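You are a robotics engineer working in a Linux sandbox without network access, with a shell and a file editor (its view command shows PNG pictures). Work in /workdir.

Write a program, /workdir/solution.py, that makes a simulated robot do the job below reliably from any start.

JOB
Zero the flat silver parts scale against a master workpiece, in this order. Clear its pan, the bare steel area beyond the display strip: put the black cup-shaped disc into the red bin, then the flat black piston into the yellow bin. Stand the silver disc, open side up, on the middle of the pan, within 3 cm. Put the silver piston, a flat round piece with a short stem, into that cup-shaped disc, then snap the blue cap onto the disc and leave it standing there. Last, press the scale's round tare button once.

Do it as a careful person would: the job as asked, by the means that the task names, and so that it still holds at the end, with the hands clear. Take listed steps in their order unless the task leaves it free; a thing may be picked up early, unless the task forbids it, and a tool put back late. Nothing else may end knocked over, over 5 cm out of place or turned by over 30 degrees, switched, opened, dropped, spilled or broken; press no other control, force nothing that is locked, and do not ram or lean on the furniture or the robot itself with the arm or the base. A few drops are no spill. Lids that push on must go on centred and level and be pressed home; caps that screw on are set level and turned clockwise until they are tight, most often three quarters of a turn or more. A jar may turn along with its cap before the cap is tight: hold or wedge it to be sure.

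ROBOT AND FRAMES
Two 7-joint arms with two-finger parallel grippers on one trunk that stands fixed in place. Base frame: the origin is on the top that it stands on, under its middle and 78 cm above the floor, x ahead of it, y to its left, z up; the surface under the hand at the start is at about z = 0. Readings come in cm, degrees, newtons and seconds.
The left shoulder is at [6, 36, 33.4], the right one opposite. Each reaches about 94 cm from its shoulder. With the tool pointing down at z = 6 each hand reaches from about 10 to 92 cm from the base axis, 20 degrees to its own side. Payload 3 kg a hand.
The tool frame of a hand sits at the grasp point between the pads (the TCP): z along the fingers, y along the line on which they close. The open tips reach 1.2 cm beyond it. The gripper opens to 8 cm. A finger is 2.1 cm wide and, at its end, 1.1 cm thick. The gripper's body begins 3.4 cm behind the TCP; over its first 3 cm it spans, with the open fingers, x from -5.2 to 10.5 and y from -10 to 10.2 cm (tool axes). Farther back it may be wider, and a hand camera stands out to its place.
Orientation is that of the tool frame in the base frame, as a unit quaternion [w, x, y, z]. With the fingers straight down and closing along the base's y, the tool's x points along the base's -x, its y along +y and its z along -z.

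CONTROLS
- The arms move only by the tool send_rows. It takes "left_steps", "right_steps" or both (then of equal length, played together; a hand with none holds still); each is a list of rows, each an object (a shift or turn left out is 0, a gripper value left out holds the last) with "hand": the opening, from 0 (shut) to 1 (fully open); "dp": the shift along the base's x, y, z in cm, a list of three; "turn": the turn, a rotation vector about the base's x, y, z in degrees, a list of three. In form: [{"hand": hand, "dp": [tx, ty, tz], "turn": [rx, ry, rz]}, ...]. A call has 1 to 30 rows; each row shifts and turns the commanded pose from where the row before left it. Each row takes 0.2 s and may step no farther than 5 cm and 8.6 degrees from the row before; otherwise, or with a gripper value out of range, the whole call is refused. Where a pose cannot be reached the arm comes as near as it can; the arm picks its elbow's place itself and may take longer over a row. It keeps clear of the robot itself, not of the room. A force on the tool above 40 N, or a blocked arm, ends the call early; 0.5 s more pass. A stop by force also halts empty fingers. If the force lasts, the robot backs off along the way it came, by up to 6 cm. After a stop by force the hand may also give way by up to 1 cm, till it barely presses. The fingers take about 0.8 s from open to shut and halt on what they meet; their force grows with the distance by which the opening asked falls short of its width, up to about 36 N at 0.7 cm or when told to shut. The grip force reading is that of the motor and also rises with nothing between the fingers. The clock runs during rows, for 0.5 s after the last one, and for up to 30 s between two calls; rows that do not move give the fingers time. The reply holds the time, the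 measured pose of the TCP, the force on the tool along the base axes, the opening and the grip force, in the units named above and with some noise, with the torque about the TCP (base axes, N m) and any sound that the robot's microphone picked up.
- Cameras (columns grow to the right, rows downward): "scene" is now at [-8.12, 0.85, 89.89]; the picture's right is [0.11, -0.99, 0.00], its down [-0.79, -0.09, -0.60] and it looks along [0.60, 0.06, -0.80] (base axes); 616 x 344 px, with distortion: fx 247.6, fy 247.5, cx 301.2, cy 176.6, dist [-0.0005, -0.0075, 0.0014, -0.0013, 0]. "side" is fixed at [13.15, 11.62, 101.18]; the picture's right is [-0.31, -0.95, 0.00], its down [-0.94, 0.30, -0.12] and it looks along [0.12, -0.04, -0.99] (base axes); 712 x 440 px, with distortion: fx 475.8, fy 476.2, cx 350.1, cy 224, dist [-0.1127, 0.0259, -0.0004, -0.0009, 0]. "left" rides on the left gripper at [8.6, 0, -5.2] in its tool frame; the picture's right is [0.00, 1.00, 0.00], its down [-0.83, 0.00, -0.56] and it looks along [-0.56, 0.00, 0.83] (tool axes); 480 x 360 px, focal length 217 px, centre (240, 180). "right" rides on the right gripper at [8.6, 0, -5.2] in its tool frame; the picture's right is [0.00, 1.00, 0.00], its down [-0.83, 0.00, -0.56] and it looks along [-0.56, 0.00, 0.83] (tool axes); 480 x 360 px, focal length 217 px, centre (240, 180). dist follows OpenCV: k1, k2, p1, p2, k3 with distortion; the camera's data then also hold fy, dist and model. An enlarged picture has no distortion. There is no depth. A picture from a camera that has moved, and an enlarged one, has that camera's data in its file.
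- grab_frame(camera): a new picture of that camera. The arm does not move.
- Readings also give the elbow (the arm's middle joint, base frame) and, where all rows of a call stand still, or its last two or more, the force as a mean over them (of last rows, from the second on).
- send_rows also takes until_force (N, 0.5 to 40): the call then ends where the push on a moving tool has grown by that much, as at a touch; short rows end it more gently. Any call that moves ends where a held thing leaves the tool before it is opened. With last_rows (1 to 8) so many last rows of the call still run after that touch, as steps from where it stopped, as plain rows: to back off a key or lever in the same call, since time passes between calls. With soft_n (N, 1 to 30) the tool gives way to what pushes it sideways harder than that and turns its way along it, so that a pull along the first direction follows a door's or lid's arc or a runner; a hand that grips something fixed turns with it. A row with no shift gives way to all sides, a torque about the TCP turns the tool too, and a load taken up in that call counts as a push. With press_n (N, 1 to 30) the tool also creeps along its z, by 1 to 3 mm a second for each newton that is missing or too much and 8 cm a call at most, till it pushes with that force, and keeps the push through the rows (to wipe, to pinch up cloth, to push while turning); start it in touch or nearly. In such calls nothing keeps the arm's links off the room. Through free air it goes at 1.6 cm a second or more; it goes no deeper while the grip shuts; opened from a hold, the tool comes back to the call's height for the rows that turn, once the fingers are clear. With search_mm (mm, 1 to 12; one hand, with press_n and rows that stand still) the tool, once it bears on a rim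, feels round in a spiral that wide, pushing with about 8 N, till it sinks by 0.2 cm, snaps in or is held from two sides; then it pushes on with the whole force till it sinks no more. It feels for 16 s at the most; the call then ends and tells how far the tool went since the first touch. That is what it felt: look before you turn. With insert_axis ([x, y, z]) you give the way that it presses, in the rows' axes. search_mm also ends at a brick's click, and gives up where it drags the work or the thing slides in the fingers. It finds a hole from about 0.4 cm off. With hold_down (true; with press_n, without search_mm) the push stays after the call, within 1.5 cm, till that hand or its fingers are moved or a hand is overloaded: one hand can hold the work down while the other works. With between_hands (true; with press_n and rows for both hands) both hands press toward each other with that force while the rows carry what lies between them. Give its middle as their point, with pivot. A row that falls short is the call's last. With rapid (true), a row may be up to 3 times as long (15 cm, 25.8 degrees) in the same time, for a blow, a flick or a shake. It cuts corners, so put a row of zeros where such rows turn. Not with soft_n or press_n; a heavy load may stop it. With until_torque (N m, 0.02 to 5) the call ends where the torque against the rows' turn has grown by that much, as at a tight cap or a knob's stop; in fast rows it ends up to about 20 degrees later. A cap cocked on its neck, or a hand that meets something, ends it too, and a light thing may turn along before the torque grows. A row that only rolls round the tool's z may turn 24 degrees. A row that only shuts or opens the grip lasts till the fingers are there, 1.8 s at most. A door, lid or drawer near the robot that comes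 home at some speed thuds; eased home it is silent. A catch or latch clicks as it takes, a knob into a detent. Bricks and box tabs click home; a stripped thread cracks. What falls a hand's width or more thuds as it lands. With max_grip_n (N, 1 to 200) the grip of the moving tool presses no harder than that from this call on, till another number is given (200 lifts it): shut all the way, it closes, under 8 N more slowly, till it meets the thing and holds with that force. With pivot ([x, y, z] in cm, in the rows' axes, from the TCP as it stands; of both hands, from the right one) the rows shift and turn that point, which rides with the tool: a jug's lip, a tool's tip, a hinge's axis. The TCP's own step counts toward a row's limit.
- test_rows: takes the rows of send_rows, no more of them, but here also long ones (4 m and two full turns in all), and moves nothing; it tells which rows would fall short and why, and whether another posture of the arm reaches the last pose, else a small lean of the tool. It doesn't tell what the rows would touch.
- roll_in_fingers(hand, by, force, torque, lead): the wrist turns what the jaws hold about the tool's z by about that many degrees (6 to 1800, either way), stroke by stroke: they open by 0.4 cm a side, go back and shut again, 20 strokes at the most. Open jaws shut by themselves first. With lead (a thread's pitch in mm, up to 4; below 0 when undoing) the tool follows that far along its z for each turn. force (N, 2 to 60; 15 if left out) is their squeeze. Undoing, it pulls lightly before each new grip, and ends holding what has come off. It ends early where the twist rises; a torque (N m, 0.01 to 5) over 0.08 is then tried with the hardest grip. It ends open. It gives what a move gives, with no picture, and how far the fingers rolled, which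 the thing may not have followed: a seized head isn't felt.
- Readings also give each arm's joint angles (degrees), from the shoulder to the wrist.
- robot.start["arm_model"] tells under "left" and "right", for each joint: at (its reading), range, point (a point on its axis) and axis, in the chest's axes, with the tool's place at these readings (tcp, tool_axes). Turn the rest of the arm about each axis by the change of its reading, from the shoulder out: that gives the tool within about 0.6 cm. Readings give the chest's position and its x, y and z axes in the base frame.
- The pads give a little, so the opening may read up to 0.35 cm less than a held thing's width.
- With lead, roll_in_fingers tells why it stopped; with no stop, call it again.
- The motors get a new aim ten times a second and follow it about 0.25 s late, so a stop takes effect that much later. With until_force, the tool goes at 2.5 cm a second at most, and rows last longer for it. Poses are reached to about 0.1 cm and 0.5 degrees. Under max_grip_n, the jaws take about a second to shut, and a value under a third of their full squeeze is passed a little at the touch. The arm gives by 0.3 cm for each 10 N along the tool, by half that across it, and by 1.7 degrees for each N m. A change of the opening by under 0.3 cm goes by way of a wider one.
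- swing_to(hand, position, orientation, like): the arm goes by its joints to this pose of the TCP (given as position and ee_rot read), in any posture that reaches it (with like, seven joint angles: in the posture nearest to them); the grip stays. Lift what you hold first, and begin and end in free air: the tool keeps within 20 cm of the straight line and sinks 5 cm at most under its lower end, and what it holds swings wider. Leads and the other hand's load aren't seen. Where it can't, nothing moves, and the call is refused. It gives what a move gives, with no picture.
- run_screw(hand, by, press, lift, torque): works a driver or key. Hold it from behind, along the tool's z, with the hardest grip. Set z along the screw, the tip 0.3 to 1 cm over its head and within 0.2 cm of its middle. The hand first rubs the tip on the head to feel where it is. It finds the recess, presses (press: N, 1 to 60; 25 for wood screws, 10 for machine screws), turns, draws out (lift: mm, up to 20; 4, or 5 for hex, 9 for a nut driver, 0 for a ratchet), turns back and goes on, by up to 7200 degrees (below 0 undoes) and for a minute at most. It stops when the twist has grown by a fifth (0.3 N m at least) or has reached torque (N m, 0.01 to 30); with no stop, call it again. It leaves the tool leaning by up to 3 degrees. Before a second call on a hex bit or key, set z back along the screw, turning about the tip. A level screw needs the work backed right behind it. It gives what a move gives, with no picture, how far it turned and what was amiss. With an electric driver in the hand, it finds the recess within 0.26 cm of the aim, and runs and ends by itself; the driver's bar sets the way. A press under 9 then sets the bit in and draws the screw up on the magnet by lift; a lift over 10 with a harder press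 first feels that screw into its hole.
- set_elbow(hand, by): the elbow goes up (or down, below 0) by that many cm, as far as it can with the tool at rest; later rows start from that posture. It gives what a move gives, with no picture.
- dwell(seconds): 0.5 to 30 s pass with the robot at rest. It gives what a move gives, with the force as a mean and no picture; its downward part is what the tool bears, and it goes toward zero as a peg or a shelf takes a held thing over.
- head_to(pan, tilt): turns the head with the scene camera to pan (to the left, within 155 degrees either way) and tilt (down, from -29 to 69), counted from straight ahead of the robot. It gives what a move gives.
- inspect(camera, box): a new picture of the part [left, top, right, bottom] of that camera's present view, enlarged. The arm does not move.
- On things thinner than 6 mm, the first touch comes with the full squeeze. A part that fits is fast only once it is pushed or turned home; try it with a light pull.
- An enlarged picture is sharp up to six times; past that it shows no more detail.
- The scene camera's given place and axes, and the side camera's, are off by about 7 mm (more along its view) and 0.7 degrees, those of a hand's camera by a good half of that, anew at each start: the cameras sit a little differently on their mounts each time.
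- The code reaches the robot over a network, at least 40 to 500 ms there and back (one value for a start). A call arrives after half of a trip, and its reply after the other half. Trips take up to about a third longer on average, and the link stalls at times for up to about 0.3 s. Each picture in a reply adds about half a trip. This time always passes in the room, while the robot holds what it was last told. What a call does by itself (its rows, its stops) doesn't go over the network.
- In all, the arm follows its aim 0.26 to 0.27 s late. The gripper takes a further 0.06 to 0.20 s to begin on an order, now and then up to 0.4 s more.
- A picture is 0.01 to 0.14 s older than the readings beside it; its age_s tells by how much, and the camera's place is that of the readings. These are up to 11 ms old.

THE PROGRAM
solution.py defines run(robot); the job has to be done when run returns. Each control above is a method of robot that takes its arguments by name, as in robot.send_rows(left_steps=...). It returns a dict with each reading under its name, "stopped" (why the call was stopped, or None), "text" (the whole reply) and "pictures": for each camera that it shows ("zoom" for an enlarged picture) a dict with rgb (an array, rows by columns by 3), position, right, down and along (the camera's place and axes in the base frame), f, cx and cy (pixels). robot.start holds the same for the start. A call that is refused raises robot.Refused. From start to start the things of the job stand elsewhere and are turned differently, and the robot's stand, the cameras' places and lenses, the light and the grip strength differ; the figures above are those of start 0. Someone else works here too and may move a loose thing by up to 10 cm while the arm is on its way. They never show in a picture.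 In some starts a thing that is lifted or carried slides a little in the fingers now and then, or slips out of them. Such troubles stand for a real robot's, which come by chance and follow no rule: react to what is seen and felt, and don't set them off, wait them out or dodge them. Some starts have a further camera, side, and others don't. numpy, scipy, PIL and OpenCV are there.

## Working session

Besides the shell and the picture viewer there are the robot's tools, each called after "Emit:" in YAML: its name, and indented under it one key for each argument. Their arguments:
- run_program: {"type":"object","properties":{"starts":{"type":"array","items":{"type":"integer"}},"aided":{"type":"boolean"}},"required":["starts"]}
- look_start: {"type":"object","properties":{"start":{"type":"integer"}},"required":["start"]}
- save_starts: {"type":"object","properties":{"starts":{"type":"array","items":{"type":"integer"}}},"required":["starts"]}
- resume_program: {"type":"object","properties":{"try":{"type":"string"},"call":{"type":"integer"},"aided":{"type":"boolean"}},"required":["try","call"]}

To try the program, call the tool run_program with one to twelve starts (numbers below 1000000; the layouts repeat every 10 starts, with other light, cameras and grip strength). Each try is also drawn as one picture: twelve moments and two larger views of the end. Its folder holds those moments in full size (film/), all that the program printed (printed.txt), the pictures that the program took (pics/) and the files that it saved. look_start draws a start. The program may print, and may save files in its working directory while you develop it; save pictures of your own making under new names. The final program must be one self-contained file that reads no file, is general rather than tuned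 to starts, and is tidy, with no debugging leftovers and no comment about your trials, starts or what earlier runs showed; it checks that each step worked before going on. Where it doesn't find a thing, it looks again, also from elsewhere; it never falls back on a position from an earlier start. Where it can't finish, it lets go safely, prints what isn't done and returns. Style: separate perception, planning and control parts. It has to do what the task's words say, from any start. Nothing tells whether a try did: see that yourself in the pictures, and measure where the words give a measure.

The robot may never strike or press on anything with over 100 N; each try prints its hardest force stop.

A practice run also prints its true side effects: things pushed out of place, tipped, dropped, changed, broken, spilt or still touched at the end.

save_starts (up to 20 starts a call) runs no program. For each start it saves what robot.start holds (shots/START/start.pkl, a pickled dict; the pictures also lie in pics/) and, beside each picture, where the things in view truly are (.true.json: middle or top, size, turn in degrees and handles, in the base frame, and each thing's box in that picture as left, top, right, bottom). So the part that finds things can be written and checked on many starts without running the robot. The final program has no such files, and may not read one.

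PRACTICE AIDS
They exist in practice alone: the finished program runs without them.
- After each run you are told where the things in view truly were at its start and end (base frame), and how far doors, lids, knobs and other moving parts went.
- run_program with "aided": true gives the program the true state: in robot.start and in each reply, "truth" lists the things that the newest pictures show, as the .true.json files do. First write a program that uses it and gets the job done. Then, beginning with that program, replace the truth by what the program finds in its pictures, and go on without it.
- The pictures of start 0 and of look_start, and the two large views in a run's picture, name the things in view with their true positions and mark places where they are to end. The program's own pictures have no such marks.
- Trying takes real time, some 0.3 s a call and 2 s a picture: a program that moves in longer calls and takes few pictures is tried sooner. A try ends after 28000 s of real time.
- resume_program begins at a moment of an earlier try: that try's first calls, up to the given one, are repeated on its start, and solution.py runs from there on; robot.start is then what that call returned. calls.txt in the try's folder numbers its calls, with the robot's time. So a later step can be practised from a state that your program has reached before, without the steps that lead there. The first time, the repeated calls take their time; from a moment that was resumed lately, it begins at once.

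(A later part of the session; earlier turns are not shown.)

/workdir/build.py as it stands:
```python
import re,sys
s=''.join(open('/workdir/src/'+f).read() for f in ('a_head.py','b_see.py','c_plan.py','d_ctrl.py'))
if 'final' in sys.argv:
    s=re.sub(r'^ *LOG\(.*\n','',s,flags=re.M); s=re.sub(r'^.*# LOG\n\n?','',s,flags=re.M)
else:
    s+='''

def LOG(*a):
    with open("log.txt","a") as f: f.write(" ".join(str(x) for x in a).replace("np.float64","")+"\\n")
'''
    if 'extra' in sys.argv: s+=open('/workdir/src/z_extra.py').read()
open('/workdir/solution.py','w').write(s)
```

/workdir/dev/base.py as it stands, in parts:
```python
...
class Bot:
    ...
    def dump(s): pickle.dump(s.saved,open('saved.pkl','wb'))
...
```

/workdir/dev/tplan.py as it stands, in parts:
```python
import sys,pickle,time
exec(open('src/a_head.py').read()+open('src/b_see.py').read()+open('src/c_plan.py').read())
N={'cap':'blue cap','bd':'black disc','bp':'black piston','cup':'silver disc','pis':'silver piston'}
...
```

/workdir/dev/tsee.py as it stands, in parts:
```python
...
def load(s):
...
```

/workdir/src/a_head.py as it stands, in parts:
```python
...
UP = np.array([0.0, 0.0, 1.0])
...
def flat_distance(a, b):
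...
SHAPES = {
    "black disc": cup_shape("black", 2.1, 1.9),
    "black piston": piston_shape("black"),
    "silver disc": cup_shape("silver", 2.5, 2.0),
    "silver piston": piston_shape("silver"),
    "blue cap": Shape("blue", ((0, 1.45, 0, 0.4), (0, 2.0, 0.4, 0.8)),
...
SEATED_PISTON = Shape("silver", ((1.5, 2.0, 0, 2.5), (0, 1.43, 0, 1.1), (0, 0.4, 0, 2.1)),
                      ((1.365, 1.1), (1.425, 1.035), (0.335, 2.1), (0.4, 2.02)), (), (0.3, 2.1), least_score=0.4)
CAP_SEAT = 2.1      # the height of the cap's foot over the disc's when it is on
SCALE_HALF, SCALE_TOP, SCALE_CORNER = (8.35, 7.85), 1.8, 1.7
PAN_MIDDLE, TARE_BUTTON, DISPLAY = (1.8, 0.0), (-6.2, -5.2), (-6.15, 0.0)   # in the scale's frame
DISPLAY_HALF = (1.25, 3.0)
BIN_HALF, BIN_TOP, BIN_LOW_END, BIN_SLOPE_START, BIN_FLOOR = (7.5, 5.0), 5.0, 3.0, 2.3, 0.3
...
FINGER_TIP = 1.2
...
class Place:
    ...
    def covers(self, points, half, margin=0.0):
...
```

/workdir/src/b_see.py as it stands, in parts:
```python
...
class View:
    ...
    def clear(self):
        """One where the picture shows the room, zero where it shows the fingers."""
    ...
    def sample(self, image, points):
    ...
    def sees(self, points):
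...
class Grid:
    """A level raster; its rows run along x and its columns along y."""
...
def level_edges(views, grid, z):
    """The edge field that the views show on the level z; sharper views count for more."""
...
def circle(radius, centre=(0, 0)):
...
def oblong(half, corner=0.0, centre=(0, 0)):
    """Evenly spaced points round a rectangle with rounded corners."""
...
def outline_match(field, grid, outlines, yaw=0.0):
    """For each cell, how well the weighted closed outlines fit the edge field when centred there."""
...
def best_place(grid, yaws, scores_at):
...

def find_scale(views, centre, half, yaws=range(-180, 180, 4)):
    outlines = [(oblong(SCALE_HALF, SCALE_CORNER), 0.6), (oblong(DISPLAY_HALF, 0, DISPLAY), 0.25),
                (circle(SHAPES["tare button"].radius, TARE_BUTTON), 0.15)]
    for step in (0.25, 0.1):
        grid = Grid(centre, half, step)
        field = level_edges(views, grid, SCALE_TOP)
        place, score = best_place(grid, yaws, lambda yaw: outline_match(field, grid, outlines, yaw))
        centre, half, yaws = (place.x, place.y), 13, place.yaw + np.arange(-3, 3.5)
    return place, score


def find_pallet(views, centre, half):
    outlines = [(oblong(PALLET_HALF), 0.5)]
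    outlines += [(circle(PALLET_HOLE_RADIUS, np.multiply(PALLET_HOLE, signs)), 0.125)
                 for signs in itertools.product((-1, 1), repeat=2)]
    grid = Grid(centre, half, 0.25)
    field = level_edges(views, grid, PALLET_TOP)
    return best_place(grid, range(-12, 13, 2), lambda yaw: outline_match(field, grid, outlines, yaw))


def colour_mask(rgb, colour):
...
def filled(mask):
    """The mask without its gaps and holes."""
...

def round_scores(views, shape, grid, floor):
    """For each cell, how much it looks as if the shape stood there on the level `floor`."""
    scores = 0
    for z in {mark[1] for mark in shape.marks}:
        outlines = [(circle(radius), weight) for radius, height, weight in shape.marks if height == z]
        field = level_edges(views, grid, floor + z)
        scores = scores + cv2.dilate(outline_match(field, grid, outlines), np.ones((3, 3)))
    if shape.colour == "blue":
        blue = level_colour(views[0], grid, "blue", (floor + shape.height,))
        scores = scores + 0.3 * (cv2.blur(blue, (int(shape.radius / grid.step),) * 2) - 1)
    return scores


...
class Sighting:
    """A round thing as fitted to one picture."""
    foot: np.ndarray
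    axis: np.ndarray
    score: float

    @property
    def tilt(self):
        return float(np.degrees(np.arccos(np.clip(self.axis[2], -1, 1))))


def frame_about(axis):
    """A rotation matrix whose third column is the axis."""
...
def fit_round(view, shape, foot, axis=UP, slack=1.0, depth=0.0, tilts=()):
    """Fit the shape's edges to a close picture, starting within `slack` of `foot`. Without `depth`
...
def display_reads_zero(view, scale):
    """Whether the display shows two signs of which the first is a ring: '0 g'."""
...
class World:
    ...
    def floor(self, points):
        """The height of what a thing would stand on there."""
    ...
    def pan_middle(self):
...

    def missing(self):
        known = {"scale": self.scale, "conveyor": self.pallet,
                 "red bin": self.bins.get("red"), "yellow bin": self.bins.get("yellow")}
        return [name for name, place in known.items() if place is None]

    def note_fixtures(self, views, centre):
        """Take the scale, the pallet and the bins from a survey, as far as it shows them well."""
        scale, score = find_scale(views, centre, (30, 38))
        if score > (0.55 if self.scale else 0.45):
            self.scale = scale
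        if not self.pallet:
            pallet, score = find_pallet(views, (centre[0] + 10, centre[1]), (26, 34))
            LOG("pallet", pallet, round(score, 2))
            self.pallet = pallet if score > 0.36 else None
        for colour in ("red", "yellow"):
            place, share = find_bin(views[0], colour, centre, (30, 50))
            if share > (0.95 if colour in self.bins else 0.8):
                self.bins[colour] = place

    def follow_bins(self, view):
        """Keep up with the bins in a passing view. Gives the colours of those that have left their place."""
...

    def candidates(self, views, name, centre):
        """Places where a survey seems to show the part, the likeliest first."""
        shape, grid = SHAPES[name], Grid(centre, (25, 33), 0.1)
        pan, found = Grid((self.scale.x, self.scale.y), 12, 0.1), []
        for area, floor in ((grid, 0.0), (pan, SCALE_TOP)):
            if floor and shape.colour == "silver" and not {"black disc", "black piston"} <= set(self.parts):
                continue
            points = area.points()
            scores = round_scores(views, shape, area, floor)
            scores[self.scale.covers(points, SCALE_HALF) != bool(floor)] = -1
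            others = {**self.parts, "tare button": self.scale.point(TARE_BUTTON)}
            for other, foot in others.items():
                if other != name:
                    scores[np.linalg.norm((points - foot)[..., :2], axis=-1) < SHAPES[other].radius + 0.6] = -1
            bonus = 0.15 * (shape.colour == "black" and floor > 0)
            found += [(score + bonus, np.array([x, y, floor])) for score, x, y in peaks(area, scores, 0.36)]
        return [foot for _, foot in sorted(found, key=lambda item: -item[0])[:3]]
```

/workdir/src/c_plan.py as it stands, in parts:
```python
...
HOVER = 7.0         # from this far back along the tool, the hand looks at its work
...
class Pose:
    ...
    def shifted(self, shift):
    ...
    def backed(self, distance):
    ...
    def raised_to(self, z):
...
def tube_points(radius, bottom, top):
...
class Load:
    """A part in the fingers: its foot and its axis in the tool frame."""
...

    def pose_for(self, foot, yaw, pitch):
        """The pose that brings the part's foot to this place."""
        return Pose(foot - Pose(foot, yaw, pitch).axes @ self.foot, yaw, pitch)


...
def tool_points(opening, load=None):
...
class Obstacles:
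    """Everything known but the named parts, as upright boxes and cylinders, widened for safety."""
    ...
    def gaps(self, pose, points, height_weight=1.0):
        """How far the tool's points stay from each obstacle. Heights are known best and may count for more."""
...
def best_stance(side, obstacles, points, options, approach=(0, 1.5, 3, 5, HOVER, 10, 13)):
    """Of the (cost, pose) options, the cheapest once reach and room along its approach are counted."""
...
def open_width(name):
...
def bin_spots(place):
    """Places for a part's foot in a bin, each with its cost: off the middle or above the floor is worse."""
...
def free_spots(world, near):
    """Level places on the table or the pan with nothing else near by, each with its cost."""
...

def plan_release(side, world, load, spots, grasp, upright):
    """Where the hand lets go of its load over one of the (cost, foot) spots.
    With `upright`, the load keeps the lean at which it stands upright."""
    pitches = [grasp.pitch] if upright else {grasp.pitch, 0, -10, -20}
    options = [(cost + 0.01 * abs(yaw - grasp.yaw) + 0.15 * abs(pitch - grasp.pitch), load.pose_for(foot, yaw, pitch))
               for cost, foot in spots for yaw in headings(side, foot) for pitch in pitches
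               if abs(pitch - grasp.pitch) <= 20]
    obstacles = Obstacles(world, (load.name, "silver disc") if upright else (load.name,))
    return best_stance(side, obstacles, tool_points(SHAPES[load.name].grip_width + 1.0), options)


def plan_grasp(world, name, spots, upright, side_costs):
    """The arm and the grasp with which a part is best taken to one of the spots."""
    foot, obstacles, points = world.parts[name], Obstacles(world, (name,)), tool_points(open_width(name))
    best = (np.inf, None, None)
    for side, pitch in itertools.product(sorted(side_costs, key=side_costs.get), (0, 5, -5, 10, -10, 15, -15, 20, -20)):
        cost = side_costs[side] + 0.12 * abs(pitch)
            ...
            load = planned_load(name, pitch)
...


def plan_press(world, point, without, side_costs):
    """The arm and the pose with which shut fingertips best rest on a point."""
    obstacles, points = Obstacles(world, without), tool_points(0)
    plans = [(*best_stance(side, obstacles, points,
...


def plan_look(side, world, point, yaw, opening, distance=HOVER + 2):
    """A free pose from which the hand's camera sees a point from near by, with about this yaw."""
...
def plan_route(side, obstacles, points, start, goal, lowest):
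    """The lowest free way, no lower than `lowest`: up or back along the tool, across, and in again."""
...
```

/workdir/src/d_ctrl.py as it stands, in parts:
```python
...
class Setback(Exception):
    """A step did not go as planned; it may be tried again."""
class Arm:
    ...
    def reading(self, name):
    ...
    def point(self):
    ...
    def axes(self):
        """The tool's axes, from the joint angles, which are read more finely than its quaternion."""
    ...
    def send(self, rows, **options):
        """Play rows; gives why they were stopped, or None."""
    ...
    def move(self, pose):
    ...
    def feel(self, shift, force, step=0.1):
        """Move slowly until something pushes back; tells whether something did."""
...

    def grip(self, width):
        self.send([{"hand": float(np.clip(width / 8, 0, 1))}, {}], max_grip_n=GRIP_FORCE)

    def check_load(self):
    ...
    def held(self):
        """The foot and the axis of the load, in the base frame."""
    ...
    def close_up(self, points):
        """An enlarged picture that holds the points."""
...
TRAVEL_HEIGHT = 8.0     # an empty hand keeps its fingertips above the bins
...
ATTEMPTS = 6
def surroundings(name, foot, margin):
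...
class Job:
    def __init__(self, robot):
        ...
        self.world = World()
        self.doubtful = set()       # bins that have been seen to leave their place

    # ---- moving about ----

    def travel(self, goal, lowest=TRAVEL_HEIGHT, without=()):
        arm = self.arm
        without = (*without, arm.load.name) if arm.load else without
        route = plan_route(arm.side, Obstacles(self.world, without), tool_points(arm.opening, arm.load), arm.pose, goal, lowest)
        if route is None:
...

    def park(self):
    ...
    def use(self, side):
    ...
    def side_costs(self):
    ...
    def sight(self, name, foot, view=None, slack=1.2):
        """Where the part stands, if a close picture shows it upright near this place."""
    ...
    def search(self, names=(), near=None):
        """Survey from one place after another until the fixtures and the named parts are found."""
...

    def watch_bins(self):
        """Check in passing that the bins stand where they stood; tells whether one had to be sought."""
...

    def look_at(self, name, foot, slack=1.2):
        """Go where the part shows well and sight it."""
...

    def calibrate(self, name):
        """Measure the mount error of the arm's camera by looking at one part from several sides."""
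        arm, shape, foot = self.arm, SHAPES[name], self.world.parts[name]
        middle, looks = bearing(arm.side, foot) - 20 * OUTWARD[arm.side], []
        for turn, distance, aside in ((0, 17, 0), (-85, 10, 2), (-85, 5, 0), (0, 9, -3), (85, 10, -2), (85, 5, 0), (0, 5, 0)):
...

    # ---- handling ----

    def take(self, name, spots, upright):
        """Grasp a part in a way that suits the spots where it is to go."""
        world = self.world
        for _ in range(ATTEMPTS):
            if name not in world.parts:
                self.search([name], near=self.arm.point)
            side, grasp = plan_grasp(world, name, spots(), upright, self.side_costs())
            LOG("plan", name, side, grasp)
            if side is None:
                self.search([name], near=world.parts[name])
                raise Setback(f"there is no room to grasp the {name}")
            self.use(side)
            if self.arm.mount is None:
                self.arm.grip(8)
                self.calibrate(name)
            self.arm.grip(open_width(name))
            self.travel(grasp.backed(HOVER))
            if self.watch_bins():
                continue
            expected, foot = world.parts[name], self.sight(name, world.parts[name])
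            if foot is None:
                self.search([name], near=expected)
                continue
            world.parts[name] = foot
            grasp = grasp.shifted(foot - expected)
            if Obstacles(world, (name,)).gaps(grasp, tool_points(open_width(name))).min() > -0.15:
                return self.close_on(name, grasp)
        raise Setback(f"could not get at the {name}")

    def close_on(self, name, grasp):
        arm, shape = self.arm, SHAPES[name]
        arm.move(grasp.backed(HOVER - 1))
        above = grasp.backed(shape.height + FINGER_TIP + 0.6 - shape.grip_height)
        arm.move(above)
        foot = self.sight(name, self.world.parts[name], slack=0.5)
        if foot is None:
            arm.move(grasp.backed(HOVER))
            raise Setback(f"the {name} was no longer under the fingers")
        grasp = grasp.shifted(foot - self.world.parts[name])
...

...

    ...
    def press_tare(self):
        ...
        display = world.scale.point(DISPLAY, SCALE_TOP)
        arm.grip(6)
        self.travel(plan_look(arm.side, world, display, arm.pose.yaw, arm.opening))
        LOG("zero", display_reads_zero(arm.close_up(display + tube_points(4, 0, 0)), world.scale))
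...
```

Emit:
resume_program:
  try: "010_start0"
  call: 145

```text
start 0: the program ran to its end; ended at 353 s after 20 calls; force stops 0; side effects: scale tare is still touched; picture: runs/011_start0/film.png
truly, at the start (base frame, cm): disc middle [30.8, 6.7, 2.9], turned -151.0 degrees; rejects bin middle [39.5, 31.0, 2.5], turned -84.0 degrees; piston middle [36.3, 13.3, 2.6], turned -117.0 degrees; pistons bin middle [49.5, -13.6, 2.5], turned 88.0 degrees; disc middle [25.3, 22.3, 1.3], turned 169.0 degrees; parts scale pan top [33.3, 10.2, 1.8], turned -90.0 degrees; piston middle [48.0, 10.4, 0.8], turned -123.0 degrees; parts scale tare button middle [25.3, 5.0, 1.9], slid to -0.0 (shut 0.0, open 0.2); pallet plate middle [59.5, 9.8, 13.0], turned 0.0 degrees; disc middle [56.4, 16.1, 16.1], turned 0.0 degrees; emergency stop middle [49.0, 44.9, 8.1], slid to 0.0 (shut 0.0, open 0.8); conveyor start button middle [43.2, 48.8, 6.0], slid to -0.0 (shut 0.0, open 0.4); conveyor stop button middle [43.2, 44.9, 6.0], slid to -0.0 (shut 0.0, open 0.4); belt speed dial middle [44.1, 53.5, 6.4], turned to 0.0 degrees (shut -45.0, open 45.0); main switch middle [49.6, 60.3, 6.4], turned to 90.0 degrees (shut 0.0, open 90.0); pallet gate middle [47.1, 70.0, 13.5], slid to 0.0 (shut 0.0, open 2.4)
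truly, at the end (base frame, cm): disc middle [39.2, 30.8, 1.4], turned 179.0 degrees; rejects bin middle [39.5, 31.0, 2.5], turned -84.0 degrees; piston middle [49.9, -13.5, 1.1], turned -147.0 degrees; pistons bin middle [49.5, -13.6, 2.5], turned 88.0 degrees; disc middle [33.5, 10.3, 3.1], turned 169.0 degrees; parts scale pan top [33.3, 10.2, 1.8], turned -90.0 degrees; piston middle [33.5, 10.3, 3.1], turned -125.0 degrees; parts scale tare button middle [25.3, 5.0, 1.7], slid to 0.18 (shut 0.0, open 0.2); parts scale middle [31.5, 10.2, 0.9], turned -90.0 degrees; cap middle [33.5, 10.3, 4.3], turned -1.0 degrees; pallet gate middle [47.1, 70.0, 13.5], slid to 0.0 (shut 0.0, open 2.4); disc middle [56.4, 16.1, 16.1], turned 0.0 degrees; pallet plate middle [59.5, 9.8, 13.0], turned 0.0 degrees; belt speed dial middle [44.1, 53.5, 6.4], turned to 0.0 degrees (shut -45.0, open 45.0); destination switch middle [44.3, 60.3, 6.4], turned to -45.0 degrees (shut -45.0, open 45.0); conveyor start button middle [43.2, 48.8, 6.0], slid to -0.0 (shut 0.0, open 0.4)
truly, parts that move: parts scale tare button slides from 0 (shut) to 2 (open) mm: -0 at the start, -0 to 1.8 on the way, 1.8 at the end; emergency stop slides from 0 (shut) to 8 (open) mm: 0 at the start, 0 to 0 on the way, 0 at the end; conveyor start button slides from 0 (shut) to 4 (open) mm: -0 at the start, -0 to -0 on the way, -0 at the end; conveyor stop button slides from 0 (shut) to 4 (open) mm: -0 at the start, -0 to -0 on the way, -0 at the end; belt speed dial turns from -45 (shut) to 45 (open) degrees: 0 at the start, 0 to 0 on the way, 0 at the end; main switch turns from 0 (shut) to 90 (open) degrees: 90 at the start, 90 to 90 on the way, 90 at the end; pallet gate slides from 0 (shut) to 24 (open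) mm: 0 at the start, 0 to 0 on the way, 0 at the end; destination switch turns from -45 (shut) to 45 (open) degrees: -45 at the start, -45 to -45 on the way, -45 at the end
start [25.34, 5.04, 4.08] [-0.3, 0.4, -0.3] 308.8 None []
A [25.4, 5.02, 3.1] [0.2, -0.5, 1.7] 312.1 stopped in row 13 (right hand): the force on the tool changed by as much as was asked; the commanded pose now lies on the row's line, as far along as the tool got ['heard: click']
  back [25.38, 4.99, 3.99] [-0.7, 0.8, 0.2] 313.2 None []
B [25.39, 4.96, 3.09] [0.3, 1.1, 2.4] 318.8 stopped in row 24 (right hand): the force on the tool changed by as much as was asked; the commanded pose now lies on the row's line, as far along as the tool got ['heard: click']
  back [25.39, 4.84, 4.04] [-0.1, -0.3, -0.2] 319.8 None []
C [25.37, 4.89, 3.57] [-0.1, 0.1, -1.1] 326.3 None ['heard: click']
  back [25.38, 4.99, 4.12] [0.5, -0.2, -0.1] 327.4 None []
D [25.34, 4.99, 3.63] [0.5, -0.7, 0.1] 334.2 None ['heard: click']
  back [25.35, 5.01, 4.14] [0.0, 1.0, -0.4] 335.2 None []
E [25.27, 4.99, 3.64] [1.0, -0.2, -0.1] 339.5 None ['heard: click']
  back [25.39, 5.0, 4.08] [-0.1, 0.2, -0.5] 340.6 None []
F [25.36, 4.99, 3.51] [-0.2, -0.7, -1.3] 341.6 None []
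F [25.37, 4.99, 3.4] [0.0, -0.5, -0.1] 342.9 None []
F [25.37, 4.98, 3.4] [0.2, -0.7, -0.2] 344.2 None []
F [25.36, 4.99, 3.29] [0.3, 0.2, -1.1] 345.5 None []
F [25.36, 4.99, 3.29] [1.1, 0.0, 1.0] 346.8 None []
F [25.28, 4.98, 3.23] [-0.2, 0.4, 0.8] 348.0 None []
F [25.27, 4.98, 3.22] [1.2, 0.1, 0.9] 349.3 None []
F [25.29, 4.98, 3.14] [0.1, 0.5, 0.3] 350.6 None ['heard: click']
F [25.31, 5.08, 3.1] [0.0, -0.6, 1.9] 351.9 None []
F [25.31, 5.08, 3.07] [0.0, -0.7, 3.1] 353.1 None []
```

```bash
cd /workdir; python - <<'E'
s=open('src/b_see.py').read()
a=s.index("def find_scale("); b=s.index("def find_pallet(")
s=s[:a]+'''SCALE_OUTLINES = [(oblong(SCALE_HALF, SCALE_CORNER), 0.6), (oblong(DISPLAY_HALF, 0, DISPLAY), 0.25),
                  (circle(SHAPES["tare button"].radius, TARE_BUTTON), 0.15)]


def find_scale(views, centre, reach, yaws=range(-180, 180, 4)):
    """The likeliest place of the scale within `reach` of a centre, and its score."""
    for step in (0.25, 0.1):
        grid = Grid(centre, reach + 12, step)
        field = level_edges(views, grid, SCALE_TOP)
        within = np.hypot(grid.x[:, None] - centre[0], grid.y - centre[1]) <= reach
        place, score = best_place(grid, yaws, lambda yaw: within * outline_match(field, grid, SCALE_OUTLINES, yaw))
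        centre, reach, yaws = (place.x, place.y), 0.6, place.yaw + np.arange(-3, 3.5)
    return place, score


'''+s[b:]
s=s.replace("find_scale(views, centre, (30, 38))","find_scale(views, centre, 26)")
s=s.replace('''def round_scores(''','''def dark_area_in_bin(view, colour, place):
    """How many square cm of the bin's inside a dark thing covers."""
    grid = Grid((place.x, place.y), 9, 0.1)
    points = grid.points(BIN_FLOOR + 0.8)
    inside = place.covers(points, BIN_HALF, -0.3) & view.sees(points)
    mask = colour_mask(view.rgb, colour)
    other = view.sample(filled(mask) - mask, points) > 0.5
    value = view.sample(view.rgb.max(-1), points)
    dark = inside & other & (value < np.percentile(value[inside], 70)) if inside.any() else inside
    return float(cv2.morphologyEx(dark.astype(np.uint8), cv2.MORPH_OPEN, np.ones((4, 4))).sum() * grid.step ** 2)


def round_scores(''')
s=s.replace('''    def candidates(''','''    def follow_scale(self, view):
        """Keep up with the scale in a passing view; tells whether it seems to have left its place."""
        old = self.scale
        there, score_there = find_scale([view], (old.x, old.y), 0.6, [old.yaw])
        _, score = find_scale([view], (old.x, old.y), 12, old.yaw + np.arange(-24, 25, 4))
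        LOG("scale", there, round(score_there, 2), _, round(score, 2))
        if score_there > 0.5:
            self.scale = there
        return score > max(score_there + 0.06, 0.3)

    def candidates(''')
open('src/b_see.py','w').write(s)

s=open('src/c_plan.py').read()
s=s.replace('''    def pose_for(self''','''    @property
    def upright_pitch(self):
        """The lean of the tool at which the part stands upright."""
        return float(np.degrees(np.arctan2(-self.axis[0], -self.axis[2])))

    def pose_for(self''')
a=s.index("def plan_release("); b=s.index("def plan_grasp(")
s=s[:a]+'''def plan_release(side, world, load, spots, yaw, tilt):
    """The pose in which the hand lets go of its load on one of the (cost, foot) spots,
    with about this yaw, and with the load tilted by no more than `tilt`."""
    options = [(cost + 0.01 * abs(heading - yaw) + 0.15 * abs(lean), load.pose_for(foot, heading, load.upright_pitch + lean))
               for cost, foot in spots for heading in headings(side, foot) for lean in np.arange(-tilt, tilt + 1, 10)]
    obstacles = Obstacles(world, (load.name, *[name for name, foot in world.parts.items()
                                               if flat_distance(foot, spots[0][1]) < 0.1]))
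    return best_stance(side, obstacles, tool_points(SHAPES[load.name].grip_width + 1.0), options)


'''+s[b:]
s=s.replace("def plan_grasp(world, name, spots, upright, side_costs):","def plan_grasp(world, name, spots, tilt, side_costs):")
s=s.replace("plan_release(side, world, load, spots, grasp, upright)","plan_release(side, world, load, spots, grasp.yaw, tilt)")
s=s.replace("    foot, obstacles, points = world.parts[name], Obstacles(world, (name,)), tool_points(open_width(name))\n","    foot, points = world.parts[name], tool_points(open_width(name))\n    obstacles = Obstacles(world, world.parts_at(foot))\n")
s=s.replace('''    obstacles = Obstacles(world, (load.name, *[name for name, foot in world.parts.items()
                                               if flat_distance(foot, spots[0][1]) < 0.1]))''','''    obstacles = Obstacles(world, [load.name, *world.parts_at(spots[0][1])])''')
s=s.replace('''def plan_press(world, point, without, side_costs):''','''def plan_press(world, point, side_costs):''').replace("Obstacles(world, without), tool_points(0)","Obstacles(world, world.parts_at(point)), tool_points(0)")
open('src/c_plan.py','w').write(s)
s=open('src/b_see.py').read()
s=s.replace('''    def missing(self):''','''    def parts_at(self, point):
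        """The parts that stand on, under or over a point."""
        return [name for name, foot in self.parts.items() if flat_distance(foot, point) < SHAPES[name].radius]

    def missing(self):''')
open('src/b_see.py','w').write(s)

s=open('src/d_ctrl.py').read()
s=s.replace('''    def grip(self, width):''','''    def line_up(self, point):
        """Come down onto a point in short strokes. The error left by one stroke is taken out on the way
        up for the next, so that the joints' play always acts in the same way."""
        for _ in range(6):
            stroke = [{"dp": (point + 0.6 * UP - self.point).tolist()}, {}] + [{"dp": [0, 0, -0.1]}] * 6
            stopped = self.send(stroke)
            self.check_load()
            LOG("stroke", (self.point - point).round(3))
            if stopped or flat_distance(self.point, point) < 0.025:
                return

    def grip(self, width):''')
a=s.index("    def watch_bins(")
b=s.index("    def look_at(")
s=s[:a]+'''    def watch_fixtures(self):
        """Check in passing that the bins and the scale stand where they stood; tells whether one had to be sought."""
        world, view = self.world, self.arm.picture()
        gone = [world.bins.pop(colour) for colour in world.follow_bins(view)]
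        if world.follow_scale(view):
            gone, world.scale = gone + [world.scale], None
        if gone:
            LOG("gone", gone)
            self.search(near=(gone[0].x, gone[0].y))
        return bool(gone)

'''+s[b:]
a=s.index("    def look_at("); b=s.index("    def calibrate(")
s=s[:a]+'''    def look_from_above(self, point, distance=HOVER + 2):
        pose = plan_look(self.arm.side, self.world, point, self.arm.pose.yaw, self.arm.opening, distance)
        if pose is None:
            raise Setback("there is no free place to look from")
        self.travel(pose)

    def locate(self, name, near):
        """Find a part again: first where it should be, then wherever it is."""
        foot = self.world.parts.get(name)
        if foot is not None:
            self.look_from_above(foot + SHAPES[name].height * UP)
            foot = self.sight(name, foot, slack=1.5)
        if foot is None:
            self.search([name], near)
        else:
            self.world.parts[name] = foot

'''+s[b:]
a=s.index("    # ---- handling ----")
s=s[:a]+'''    # ---- handling ----

    def take(self, name, spots, tilt=0):
        """Grasp a part in a way that suits the spots where it is to go."""
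        world = self.world
        for _ in range(ATTEMPTS):
            if name not in world.parts:
                self.search([name], near=self.arm.point)
            side, grasp = plan_grasp(world, name, spots(), tilt, self.side_costs())
            LOG("plan", name, side, grasp)
            if side is None:
                self.search([name], near=world.parts[name])
                raise Setback(f"there is no room to grasp the {name}")
            self.use(side)
            if self.arm.mount is None:
                self.calibrate(name)
            self.arm.grip(open_width(name))
            self.travel(grasp.backed(HOVER))
            if self.watch_fixtures():
                continue
            expected, foot = world.parts[name], self.sight(name, world.parts[name])
            if foot is None:
                self.search([name], near=expected)
                continue
            world.parts[name], grasp = foot, grasp.shifted(foot - expected)
            if Obstacles(world, world.parts_at(foot)).gaps(grasp, tool_points(open_width(name))).min() > -0.15:
                return self.close_on(name, grasp)
        raise Setback(f"could not get at the {name}")

    def close_on(self, name, grasp):
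        arm, shape, expected = self.arm, SHAPES[name], self.world.parts[name]
        arm.move(grasp.backed(shape.height + FINGER_TIP + 0.6 - shape.grip_height))
        foot = self.sight(name, expected, slack=0.5)
        try:
            if foot is None:
                raise Setback(f"the {name} was no longer under the fingers")
            grasp = grasp.shifted(foot - expected)
            if arm.feel(grasp.point - arm.point, 4, step=0.25) and arm.point[2] > grasp.point[2] + 0.2:
                raise Setback(f"the fingers met something above the {name}")
            arm.grip(0)
            LOG("gripped", name, arm.opening, (arm.point - grasp.point).round(2))
            if abs(arm.opening - shape.grip_width + 0.1) > 0.35:
                arm.grip(open_width(name))
                raise Setback(f"the fingers did not get hold of the {name}")
        except Setback:
            arm.move(grasp.backed(HOVER))
            raise
        arm.load = Load(name, (foot - arm.point) @ arm.axes * [1, 0, 1], UP @ arm.axes)
        del self.world.parts[name]

    def measure_load(self, picture=None):
        """See how the part sits in the fingers. One picture tells its height less well than the grasp did,
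        so height and lean are taken from the picture only where the part has clearly slid."""
        arm, name = self.arm, self.arm.load.name
        foot, axis = arm.held()
        view = arm.view(picture or arm.close_up(surroundings(name, foot, 0.8)).picture, with_load=False)
        kept = fit_round(view, SHAPES[name], foot, axis, slack=0.5)
        free = fit_round(view, SHAPES[name], foot, axis, slack=1.0, depth=0.8, tilts=[arm.axes[:, 1]])
        seen = free if free.score > kept.score + 0.1 else kept
        DUMP("load", name, view.picture, arm.mount, arm.point, arm.axes, arm.opening, foot, axis)  # LOG
        LOG("load", name, "kept", ((kept.foot - foot) @ arm.axes).round(3), round(kept.score, 2), "free", ((free.foot - foot) @ arm.axes).round(3), round(free.tilt, 1), round(free.score, 2), "SLID" * (seen is free))
        if seen.score < SHAPES[name].least_score:
            raise Setback(f"cannot see how the {name} sits in the fingers")
        arm.load = Load(name, (seen.foot - arm.point) @ arm.axes, seen.axis @ arm.axes)

    def carry(self, spots, above, tilt=0):
        """Bring the load to a height over the best of the spots; gives the pose in which it would rest there."""
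        arm = self.arm
        _, pose = plan_release(arm.side, self.world, arm.load, spots, arm.pose.yaw, tilt)
        if pose is None:
            raise Setback(f"there is no room to put the {arm.load.name} down")
        self.travel(pose.shifted(above * UP), lowest=min(arm.point[2], pose.point[2]) + 0.7)
        return pose

    def let_go(self):
        arm = self.arm
        arm.load = None
        arm.grip(arm.opening + 1.0)
        arm.move(arm.pose.backed(3))

    def set_down(self, pose):
        """Lower the load until it rests on something, a little below the pose at most, and let go."""
        arm = self.arm
        if not arm.feel(pose.point + 0.8 * UP - arm.point, 3, step=0.3):
            arm.feel(-1.1 * UP, 3)
        LOG("set down", (arm.point - pose.point).round(2))
        name, foot = arm.load.name, arm.held()[0]
        self.world.parts[name] = np.r_[foot[:2], self.world.floor(foot)]
        self.let_go()

    def put_aside(self):
        """Stand whatever is held on the nearest free place."""
        if self.arm.load:
            self.set_down(self.carry(free_spots(self.world, self.arm.held()[0]), 1.2, tilt=20))

    def insert(self, name, depth):
        """Take a part to the silver disc, lower it into the bore by `depth` and let go."""
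        world, disc = self.world, SHAPES["silver disc"]

        def spots():
            return [(0.0, world.parts["silver disc"] + disc.height * UP)]

        self.take(name, spots)
        arm = self.arm
        pose = self.carry(spots(), 1.6)
        for nudge in FEELING_PATTERN:
            cup = world.parts["silver disc"]
            picture = arm.close_up(np.vstack([surroundings(name, arm.held()[0], 0.6), cup + tube_points(2.4, 2, 2.5)])).picture
            self.measure_load(picture)
            seen = fit_round(arm.view(picture), disc, cup, slack=0.8)
            LOG("cup", (seen.foot - cup).round(3), round(seen.score, 2))
            if seen.score < disc.least_score - 0.1:
                del world.parts["silver disc"]
                raise Setback("the silver disc is no longer in its place")
            world.parts["silver disc"] = seen.foot
            if abs(arm.load.upright_pitch - pose.pitch) > 3:
                pose = self.carry(spots(), 1.6)
                continue
            target = spots()[0][1] + np.r_[nudge, 0] + arm.point - arm.held()[0]
            arm.line_up(target + 0.35 * UP)
            arm.feel((target[2] - depth - arm.point[2]) * UP, 2.5)
            sunk = target[2] - arm.point[2]
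            LOG("peck", nudge, (arm.point - target).round(3), arm.reading("wrist_force"))
            if sunk > 0.65 * depth:
                return self.let_go()
            if sunk < -0.05:        # it met the rim early, so it hangs lower in the fingers than was thought
                arm.load = replace(arm.load, foot=arm.load.foot + sunk * UP @ arm.axes)
            arm.move(replace(pose, point=target + 1.6 * UP))
        raise Setback(f"the {name} does not go into the silver disc")

    def rest_fingers_over(self, point):
        """Bring the fingers over a point that they are to press; gives the pose in which they would touch it."""
        side, pose = plan_press(self.world, point, self.side_costs())
        if pose is None:
            raise Setback("there is no room to press")
        self.use(side)
        self.arm.grip(4)
        self.travel(pose.backed(HOVER))
        return pose

    # ---- the steps of the job ----

    def look_round(self):
        for side in ("right", "left"):
            self.arm = self.arms[side]
            self.arm.move(self.arm.pose.raised_to(32))
        self.use("right")
        self.search(["blue cap", "black disc", "black piston", "silver disc", "silver piston"])

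    def is_in_bin(self, name, colour):
        place = self.world.bins[colour]
        self.look_from_above(place.point((0, 0)), distance=15)
        self.watch_fixtures()
        place, foot = self.world.bins[colour], self.world.parts.get(name)
        area = dark_area_in_bin(self.arm.close_up(place.point((0, 0)) + tube_points(9, 0, BIN_TOP)), colour, place)
        LOG("dark area", name, area)
        if foot is not None:
            foot = self.sight(name, foot, slack=2.0)
        if foot is not None:
            self.world.parts[name] = foot
            return bool(place.covers(foot, BIN_HALF, -1.0))
        self.world.parts.pop(name, None)
        return area > 2.0

    def put_in_bin(self, name, colour):
        world = self.world

        def spots():
            return bin_spots(world.bins[colour])

        if (name not in world.parts or world.bins[colour].covers(world.parts[name], BIN_HALF)) and self.is_in_bin(name, colour):
            return
        self.take(name, spots, tilt=20)
        for _ in range(ATTEMPTS):
            planned = world.bins[colour].point((0, 0))
            pose = self.carry(spots(), BIN_TOP + 1.0, tilt=20)
            if not self.watch_fixtures() and flat_distance(planned, world.bins[colour].point((0, 0))) < 1.0:
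                self.measure_load()  # LOG
                self.set_down(pose)
                if self.is_in_bin(name, colour):
                    return
                break
        raise Setback(f"the {name} is not in the {colour} bin")

    def disc_is_on_pan(self, within):
        """Look whether the silver disc stands on the middle of the pan."""
        self.locate("silver disc", near=self.world.pan_middle())
        self.watch_fixtures()
        return flat_distance(self.world.parts["silver disc"], self.world.pan_middle()) < within

    def stand_disc(self):
        world = self.world

        def spots():
            return [(0.0, world.pan_middle())]

        self.take("silver disc", spots)
        for _ in range(ATTEMPTS):
            pose = self.carry(spots(), 1.2)
            self.measure_load()
            if not self.watch_fixtures() and abs(self.arm.load.upright_pitch - pose.pitch) < 6:
                self.set_down(self.arm.load.pose_for(world.pan_middle(), pose.yaw, pose.pitch))
                if self.disc_is_on_pan(1.5):
                    return
                break
        raise Setback("the silver disc is not on the middle of the pan")

    def keep_disc_on_pan(self):
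        if not self.disc_is_on_pan(2.2):
            self.stand_disc()

    def look_on_disc(self, name):
        """Note the part's place if it lies on the silver disc's rim."""
        rim = self.world.parts["silver disc"] + SHAPES["silver disc"].height * UP
        view = self.arm.close_up(surroundings(name, rim, 1.5))
        seen = fit_round(view, SHAPES[name], rim - 0.2 * UP, slack=1.8, depth=0.5, tilts=np.eye(3)[:2])
        LOG("on disc", name, (seen.foot - rim).round(2), round(seen.tilt, 1), round(seen.score, 2))
        if seen.score > SHAPES[name].least_score + 0.05:
            self.world.parts[name] = seen.foot
            return seen
        return None

    def piston_is_seated(self):
        self.keep_disc_on_pan()
        cup = self.world.parts["silver disc"]
        seen = fit_round(self.arm.close_up(surroundings("silver disc", cup, 0.2)), SEATED_PISTON, cup, slack=0.15)
        LOG("seated", (seen.foot - cup).round(2), round(seen.score, 2))
        return seen.score > SEATED_PISTON.least_score

    def put_piston_in(self):
        name = "silver piston"
        if name not in self.world.parts or "silver disc" not in self.world.parts:
            if self.piston_is_seated():
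                return
            self.look_on_disc(name)
        self.insert(name, 0.6)
        if not self.piston_is_seated():
            raise Setback("the silver piston does not lie in the disc")

    def cap_is_seated(self):
        """Look whether the cap lies level and centred on the disc, with its plug in the bore."""
        world = self.world
        if "silver disc" in world.parts:
            self.look_from_above(world.parts["silver disc"] + 3 * UP)
            seen = self.look_on_disc("blue cap")
            if seen:
                sunk = seen.foot[2] - world.parts["silver disc"][2] < CAP_SEAT + 0.17
                if sunk and seen.tilt < 3.5:
                    world.parts["silver disc"] = np.r_[seen.foot[:2], world.parts["silver disc"][2]]
                return sunk and seen.tilt < 3.5
        self.keep_disc_on_pan()
        return False

    def snap_cap_on(self):
        name, world = "blue cap", self.world
        untouched = {name, "silver disc"} <= set(world.parts) and world.parts[name][2] < CAP_SEAT
        if untouched or not self.cap_is_seated():
            self.insert(name, 0.32)
            if not self.cap_is_seated():
                raise Setback("the blue cap does not lie flat on the disc")
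        pose = self.rest_fingers_over(world.parts["silver disc"] + (CAP_SEAT + SHAPES[name].height) * UP)
        arm = self.arm
        arm.grip(0)
        arm.move(pose.shifted(0.6 * UP))
        arm.sounds.clear()
        for force in (16, 24, 32):
            if not arm.feel(-2.0 * UP, force):
                break
            LOG("pressed", (arm.point - pose.point).round(2), arm.reading("wrist_force"), arm.sounds)
            if "snap" in " ".join(arm.sounds):
                break
        snapped = "snap" in " ".join(arm.sounds)
        arm.move(pose.backed(3))
        arm.grip(5)
        if not self.cap_is_seated() or not snapped:
            raise Setback("the blue cap has not snapped on")

    def scale_reads_zero(self):
        display = self.world.scale.point(DISPLAY, SCALE_TOP)
        self.look_from_above(display, distance=12)
        self.watch_fixtures()
        return display_reads_zero(self.arm.close_up(display + tube_points(4, 0, 0)), self.world.scale)

    def press_tare(self):
        world, name = self.world, "tare button"
        if not self.tare_clicked:
            button = world.scale.point(TARE_BUTTON, SCALE_TOP)
            pose = self.rest_fingers_over(button + SHAPES[name].height * UP)
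            if self.arm.mount is None:
                self.calibrate("blue cap")
                self.travel(pose.backed(HOVER))
            arm, foot = self.arm, self.sight(name, button)
            if foot is None:
                world.scale = None
                raise Setback("the tare button is not where it was seen")
            pose = pose.shifted(foot - button)
            arm.grip(0)
            arm.move(pose.shifted(1.2 * UP))
            arm.move(pose.shifted(0.6 * UP))
            arm.sounds.clear()
            arm.send([{"dp": [0, 0, -0.05]}] * 26 + [{"dp": [0, 0, 0.3]}] * 2, until_force=4.5, last_rows=2)
            LOG("tare", arm.readings["stopped"], arm.sounds, (arm.point - pose.point).round(2))
            self.tare_clicked = "click" in " ".join(arm.sounds)
            arm.move(pose.backed(3))
            arm.grip(6)
        if not self.scale_reads_zero():
            raise Setback("the scale does not read zero")

    # ---- the whole job ----

    def attempt(self, step):
        """Do a step, trying again after setbacks; tells whether it was done."""
        for _ in range(ATTEMPTS):
            try:
                if step != self.look_round and self.world.missing():
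                    self.search()
                self.put_aside()
                step()
                return True
            except Setback as setback:
                print(f"Setback: {setback}.")
                LOG("SETBACK", setback, self.arm.point, self.arm.readings["clock"])
        return False

    def run(self):
        steps = (("look round", self.look_round),
                 ("put the black disc into the red bin", lambda: self.put_in_bin("black disc", "red")),
                 ("put the black piston into the yellow bin", lambda: self.put_in_bin("black piston", "yellow")),
                 ("stand the silver disc on the pan", self.stand_disc),
                 ("put the silver piston into the disc", self.put_piston_in),
                 ("snap the blue cap on", self.snap_cap_on),
                 ("press the tare button", self.press_tare))
        for done, (_, step) in enumerate(steps):
            if not self.attempt(step):
                print("Not done: " + "; ".join(text for text, _ in steps[done:]) + ".")
                break
        else:
            print("Done.")
        self.put_aside()
        self.park()


FEELING_PATTERN = [(0, 0)] * 3 + [tuple(point) for radius in (0.06, 0.12) for point in circle(radius)[::20]]


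def run(robot):
    Job(robot).run()
'''
s=s.replace("        self.doubtful = set()       # bins that have been seen to leave their place\n","        self.tare_clicked = False\n")
s=s.replace('''        middle, looks = bearing''','''        arm.grip(6)
        middle, looks = bearing''')
s=s.replace('''            if arm.load else without''','''            if arm.load else without''')
s=s.replace('''        without = (*without, arm.load.name) if arm.load else without
        route = plan_route(arm.side, Obstacles(self.world, without), ''','''        route = plan_route(arm.side, Obstacles(self.world), ''').replace("def travel(self, goal, lowest=TRAVEL_HEIGHT, without=()):","def travel(self, goal, lowest=TRAVEL_HEIGHT):")
open('src/d_ctrl.py','w').write(s)
s=open('build.py').read()
s=s.replace('''"\\\\n")
\'\'\'''','''"\\\\n")
def DUMP(*a):
    import pickle
    with open("dump.pkl","ab") as f: pickle.dump(a,f)
\'\'\'''')
open('build.py','w').write(s)
E
python build.py; python -c "import solution; solution.DUMP"; python -m pyflakes solution.py 2>&1 | head
```

```text
python3.13: No module named pyflakes
```

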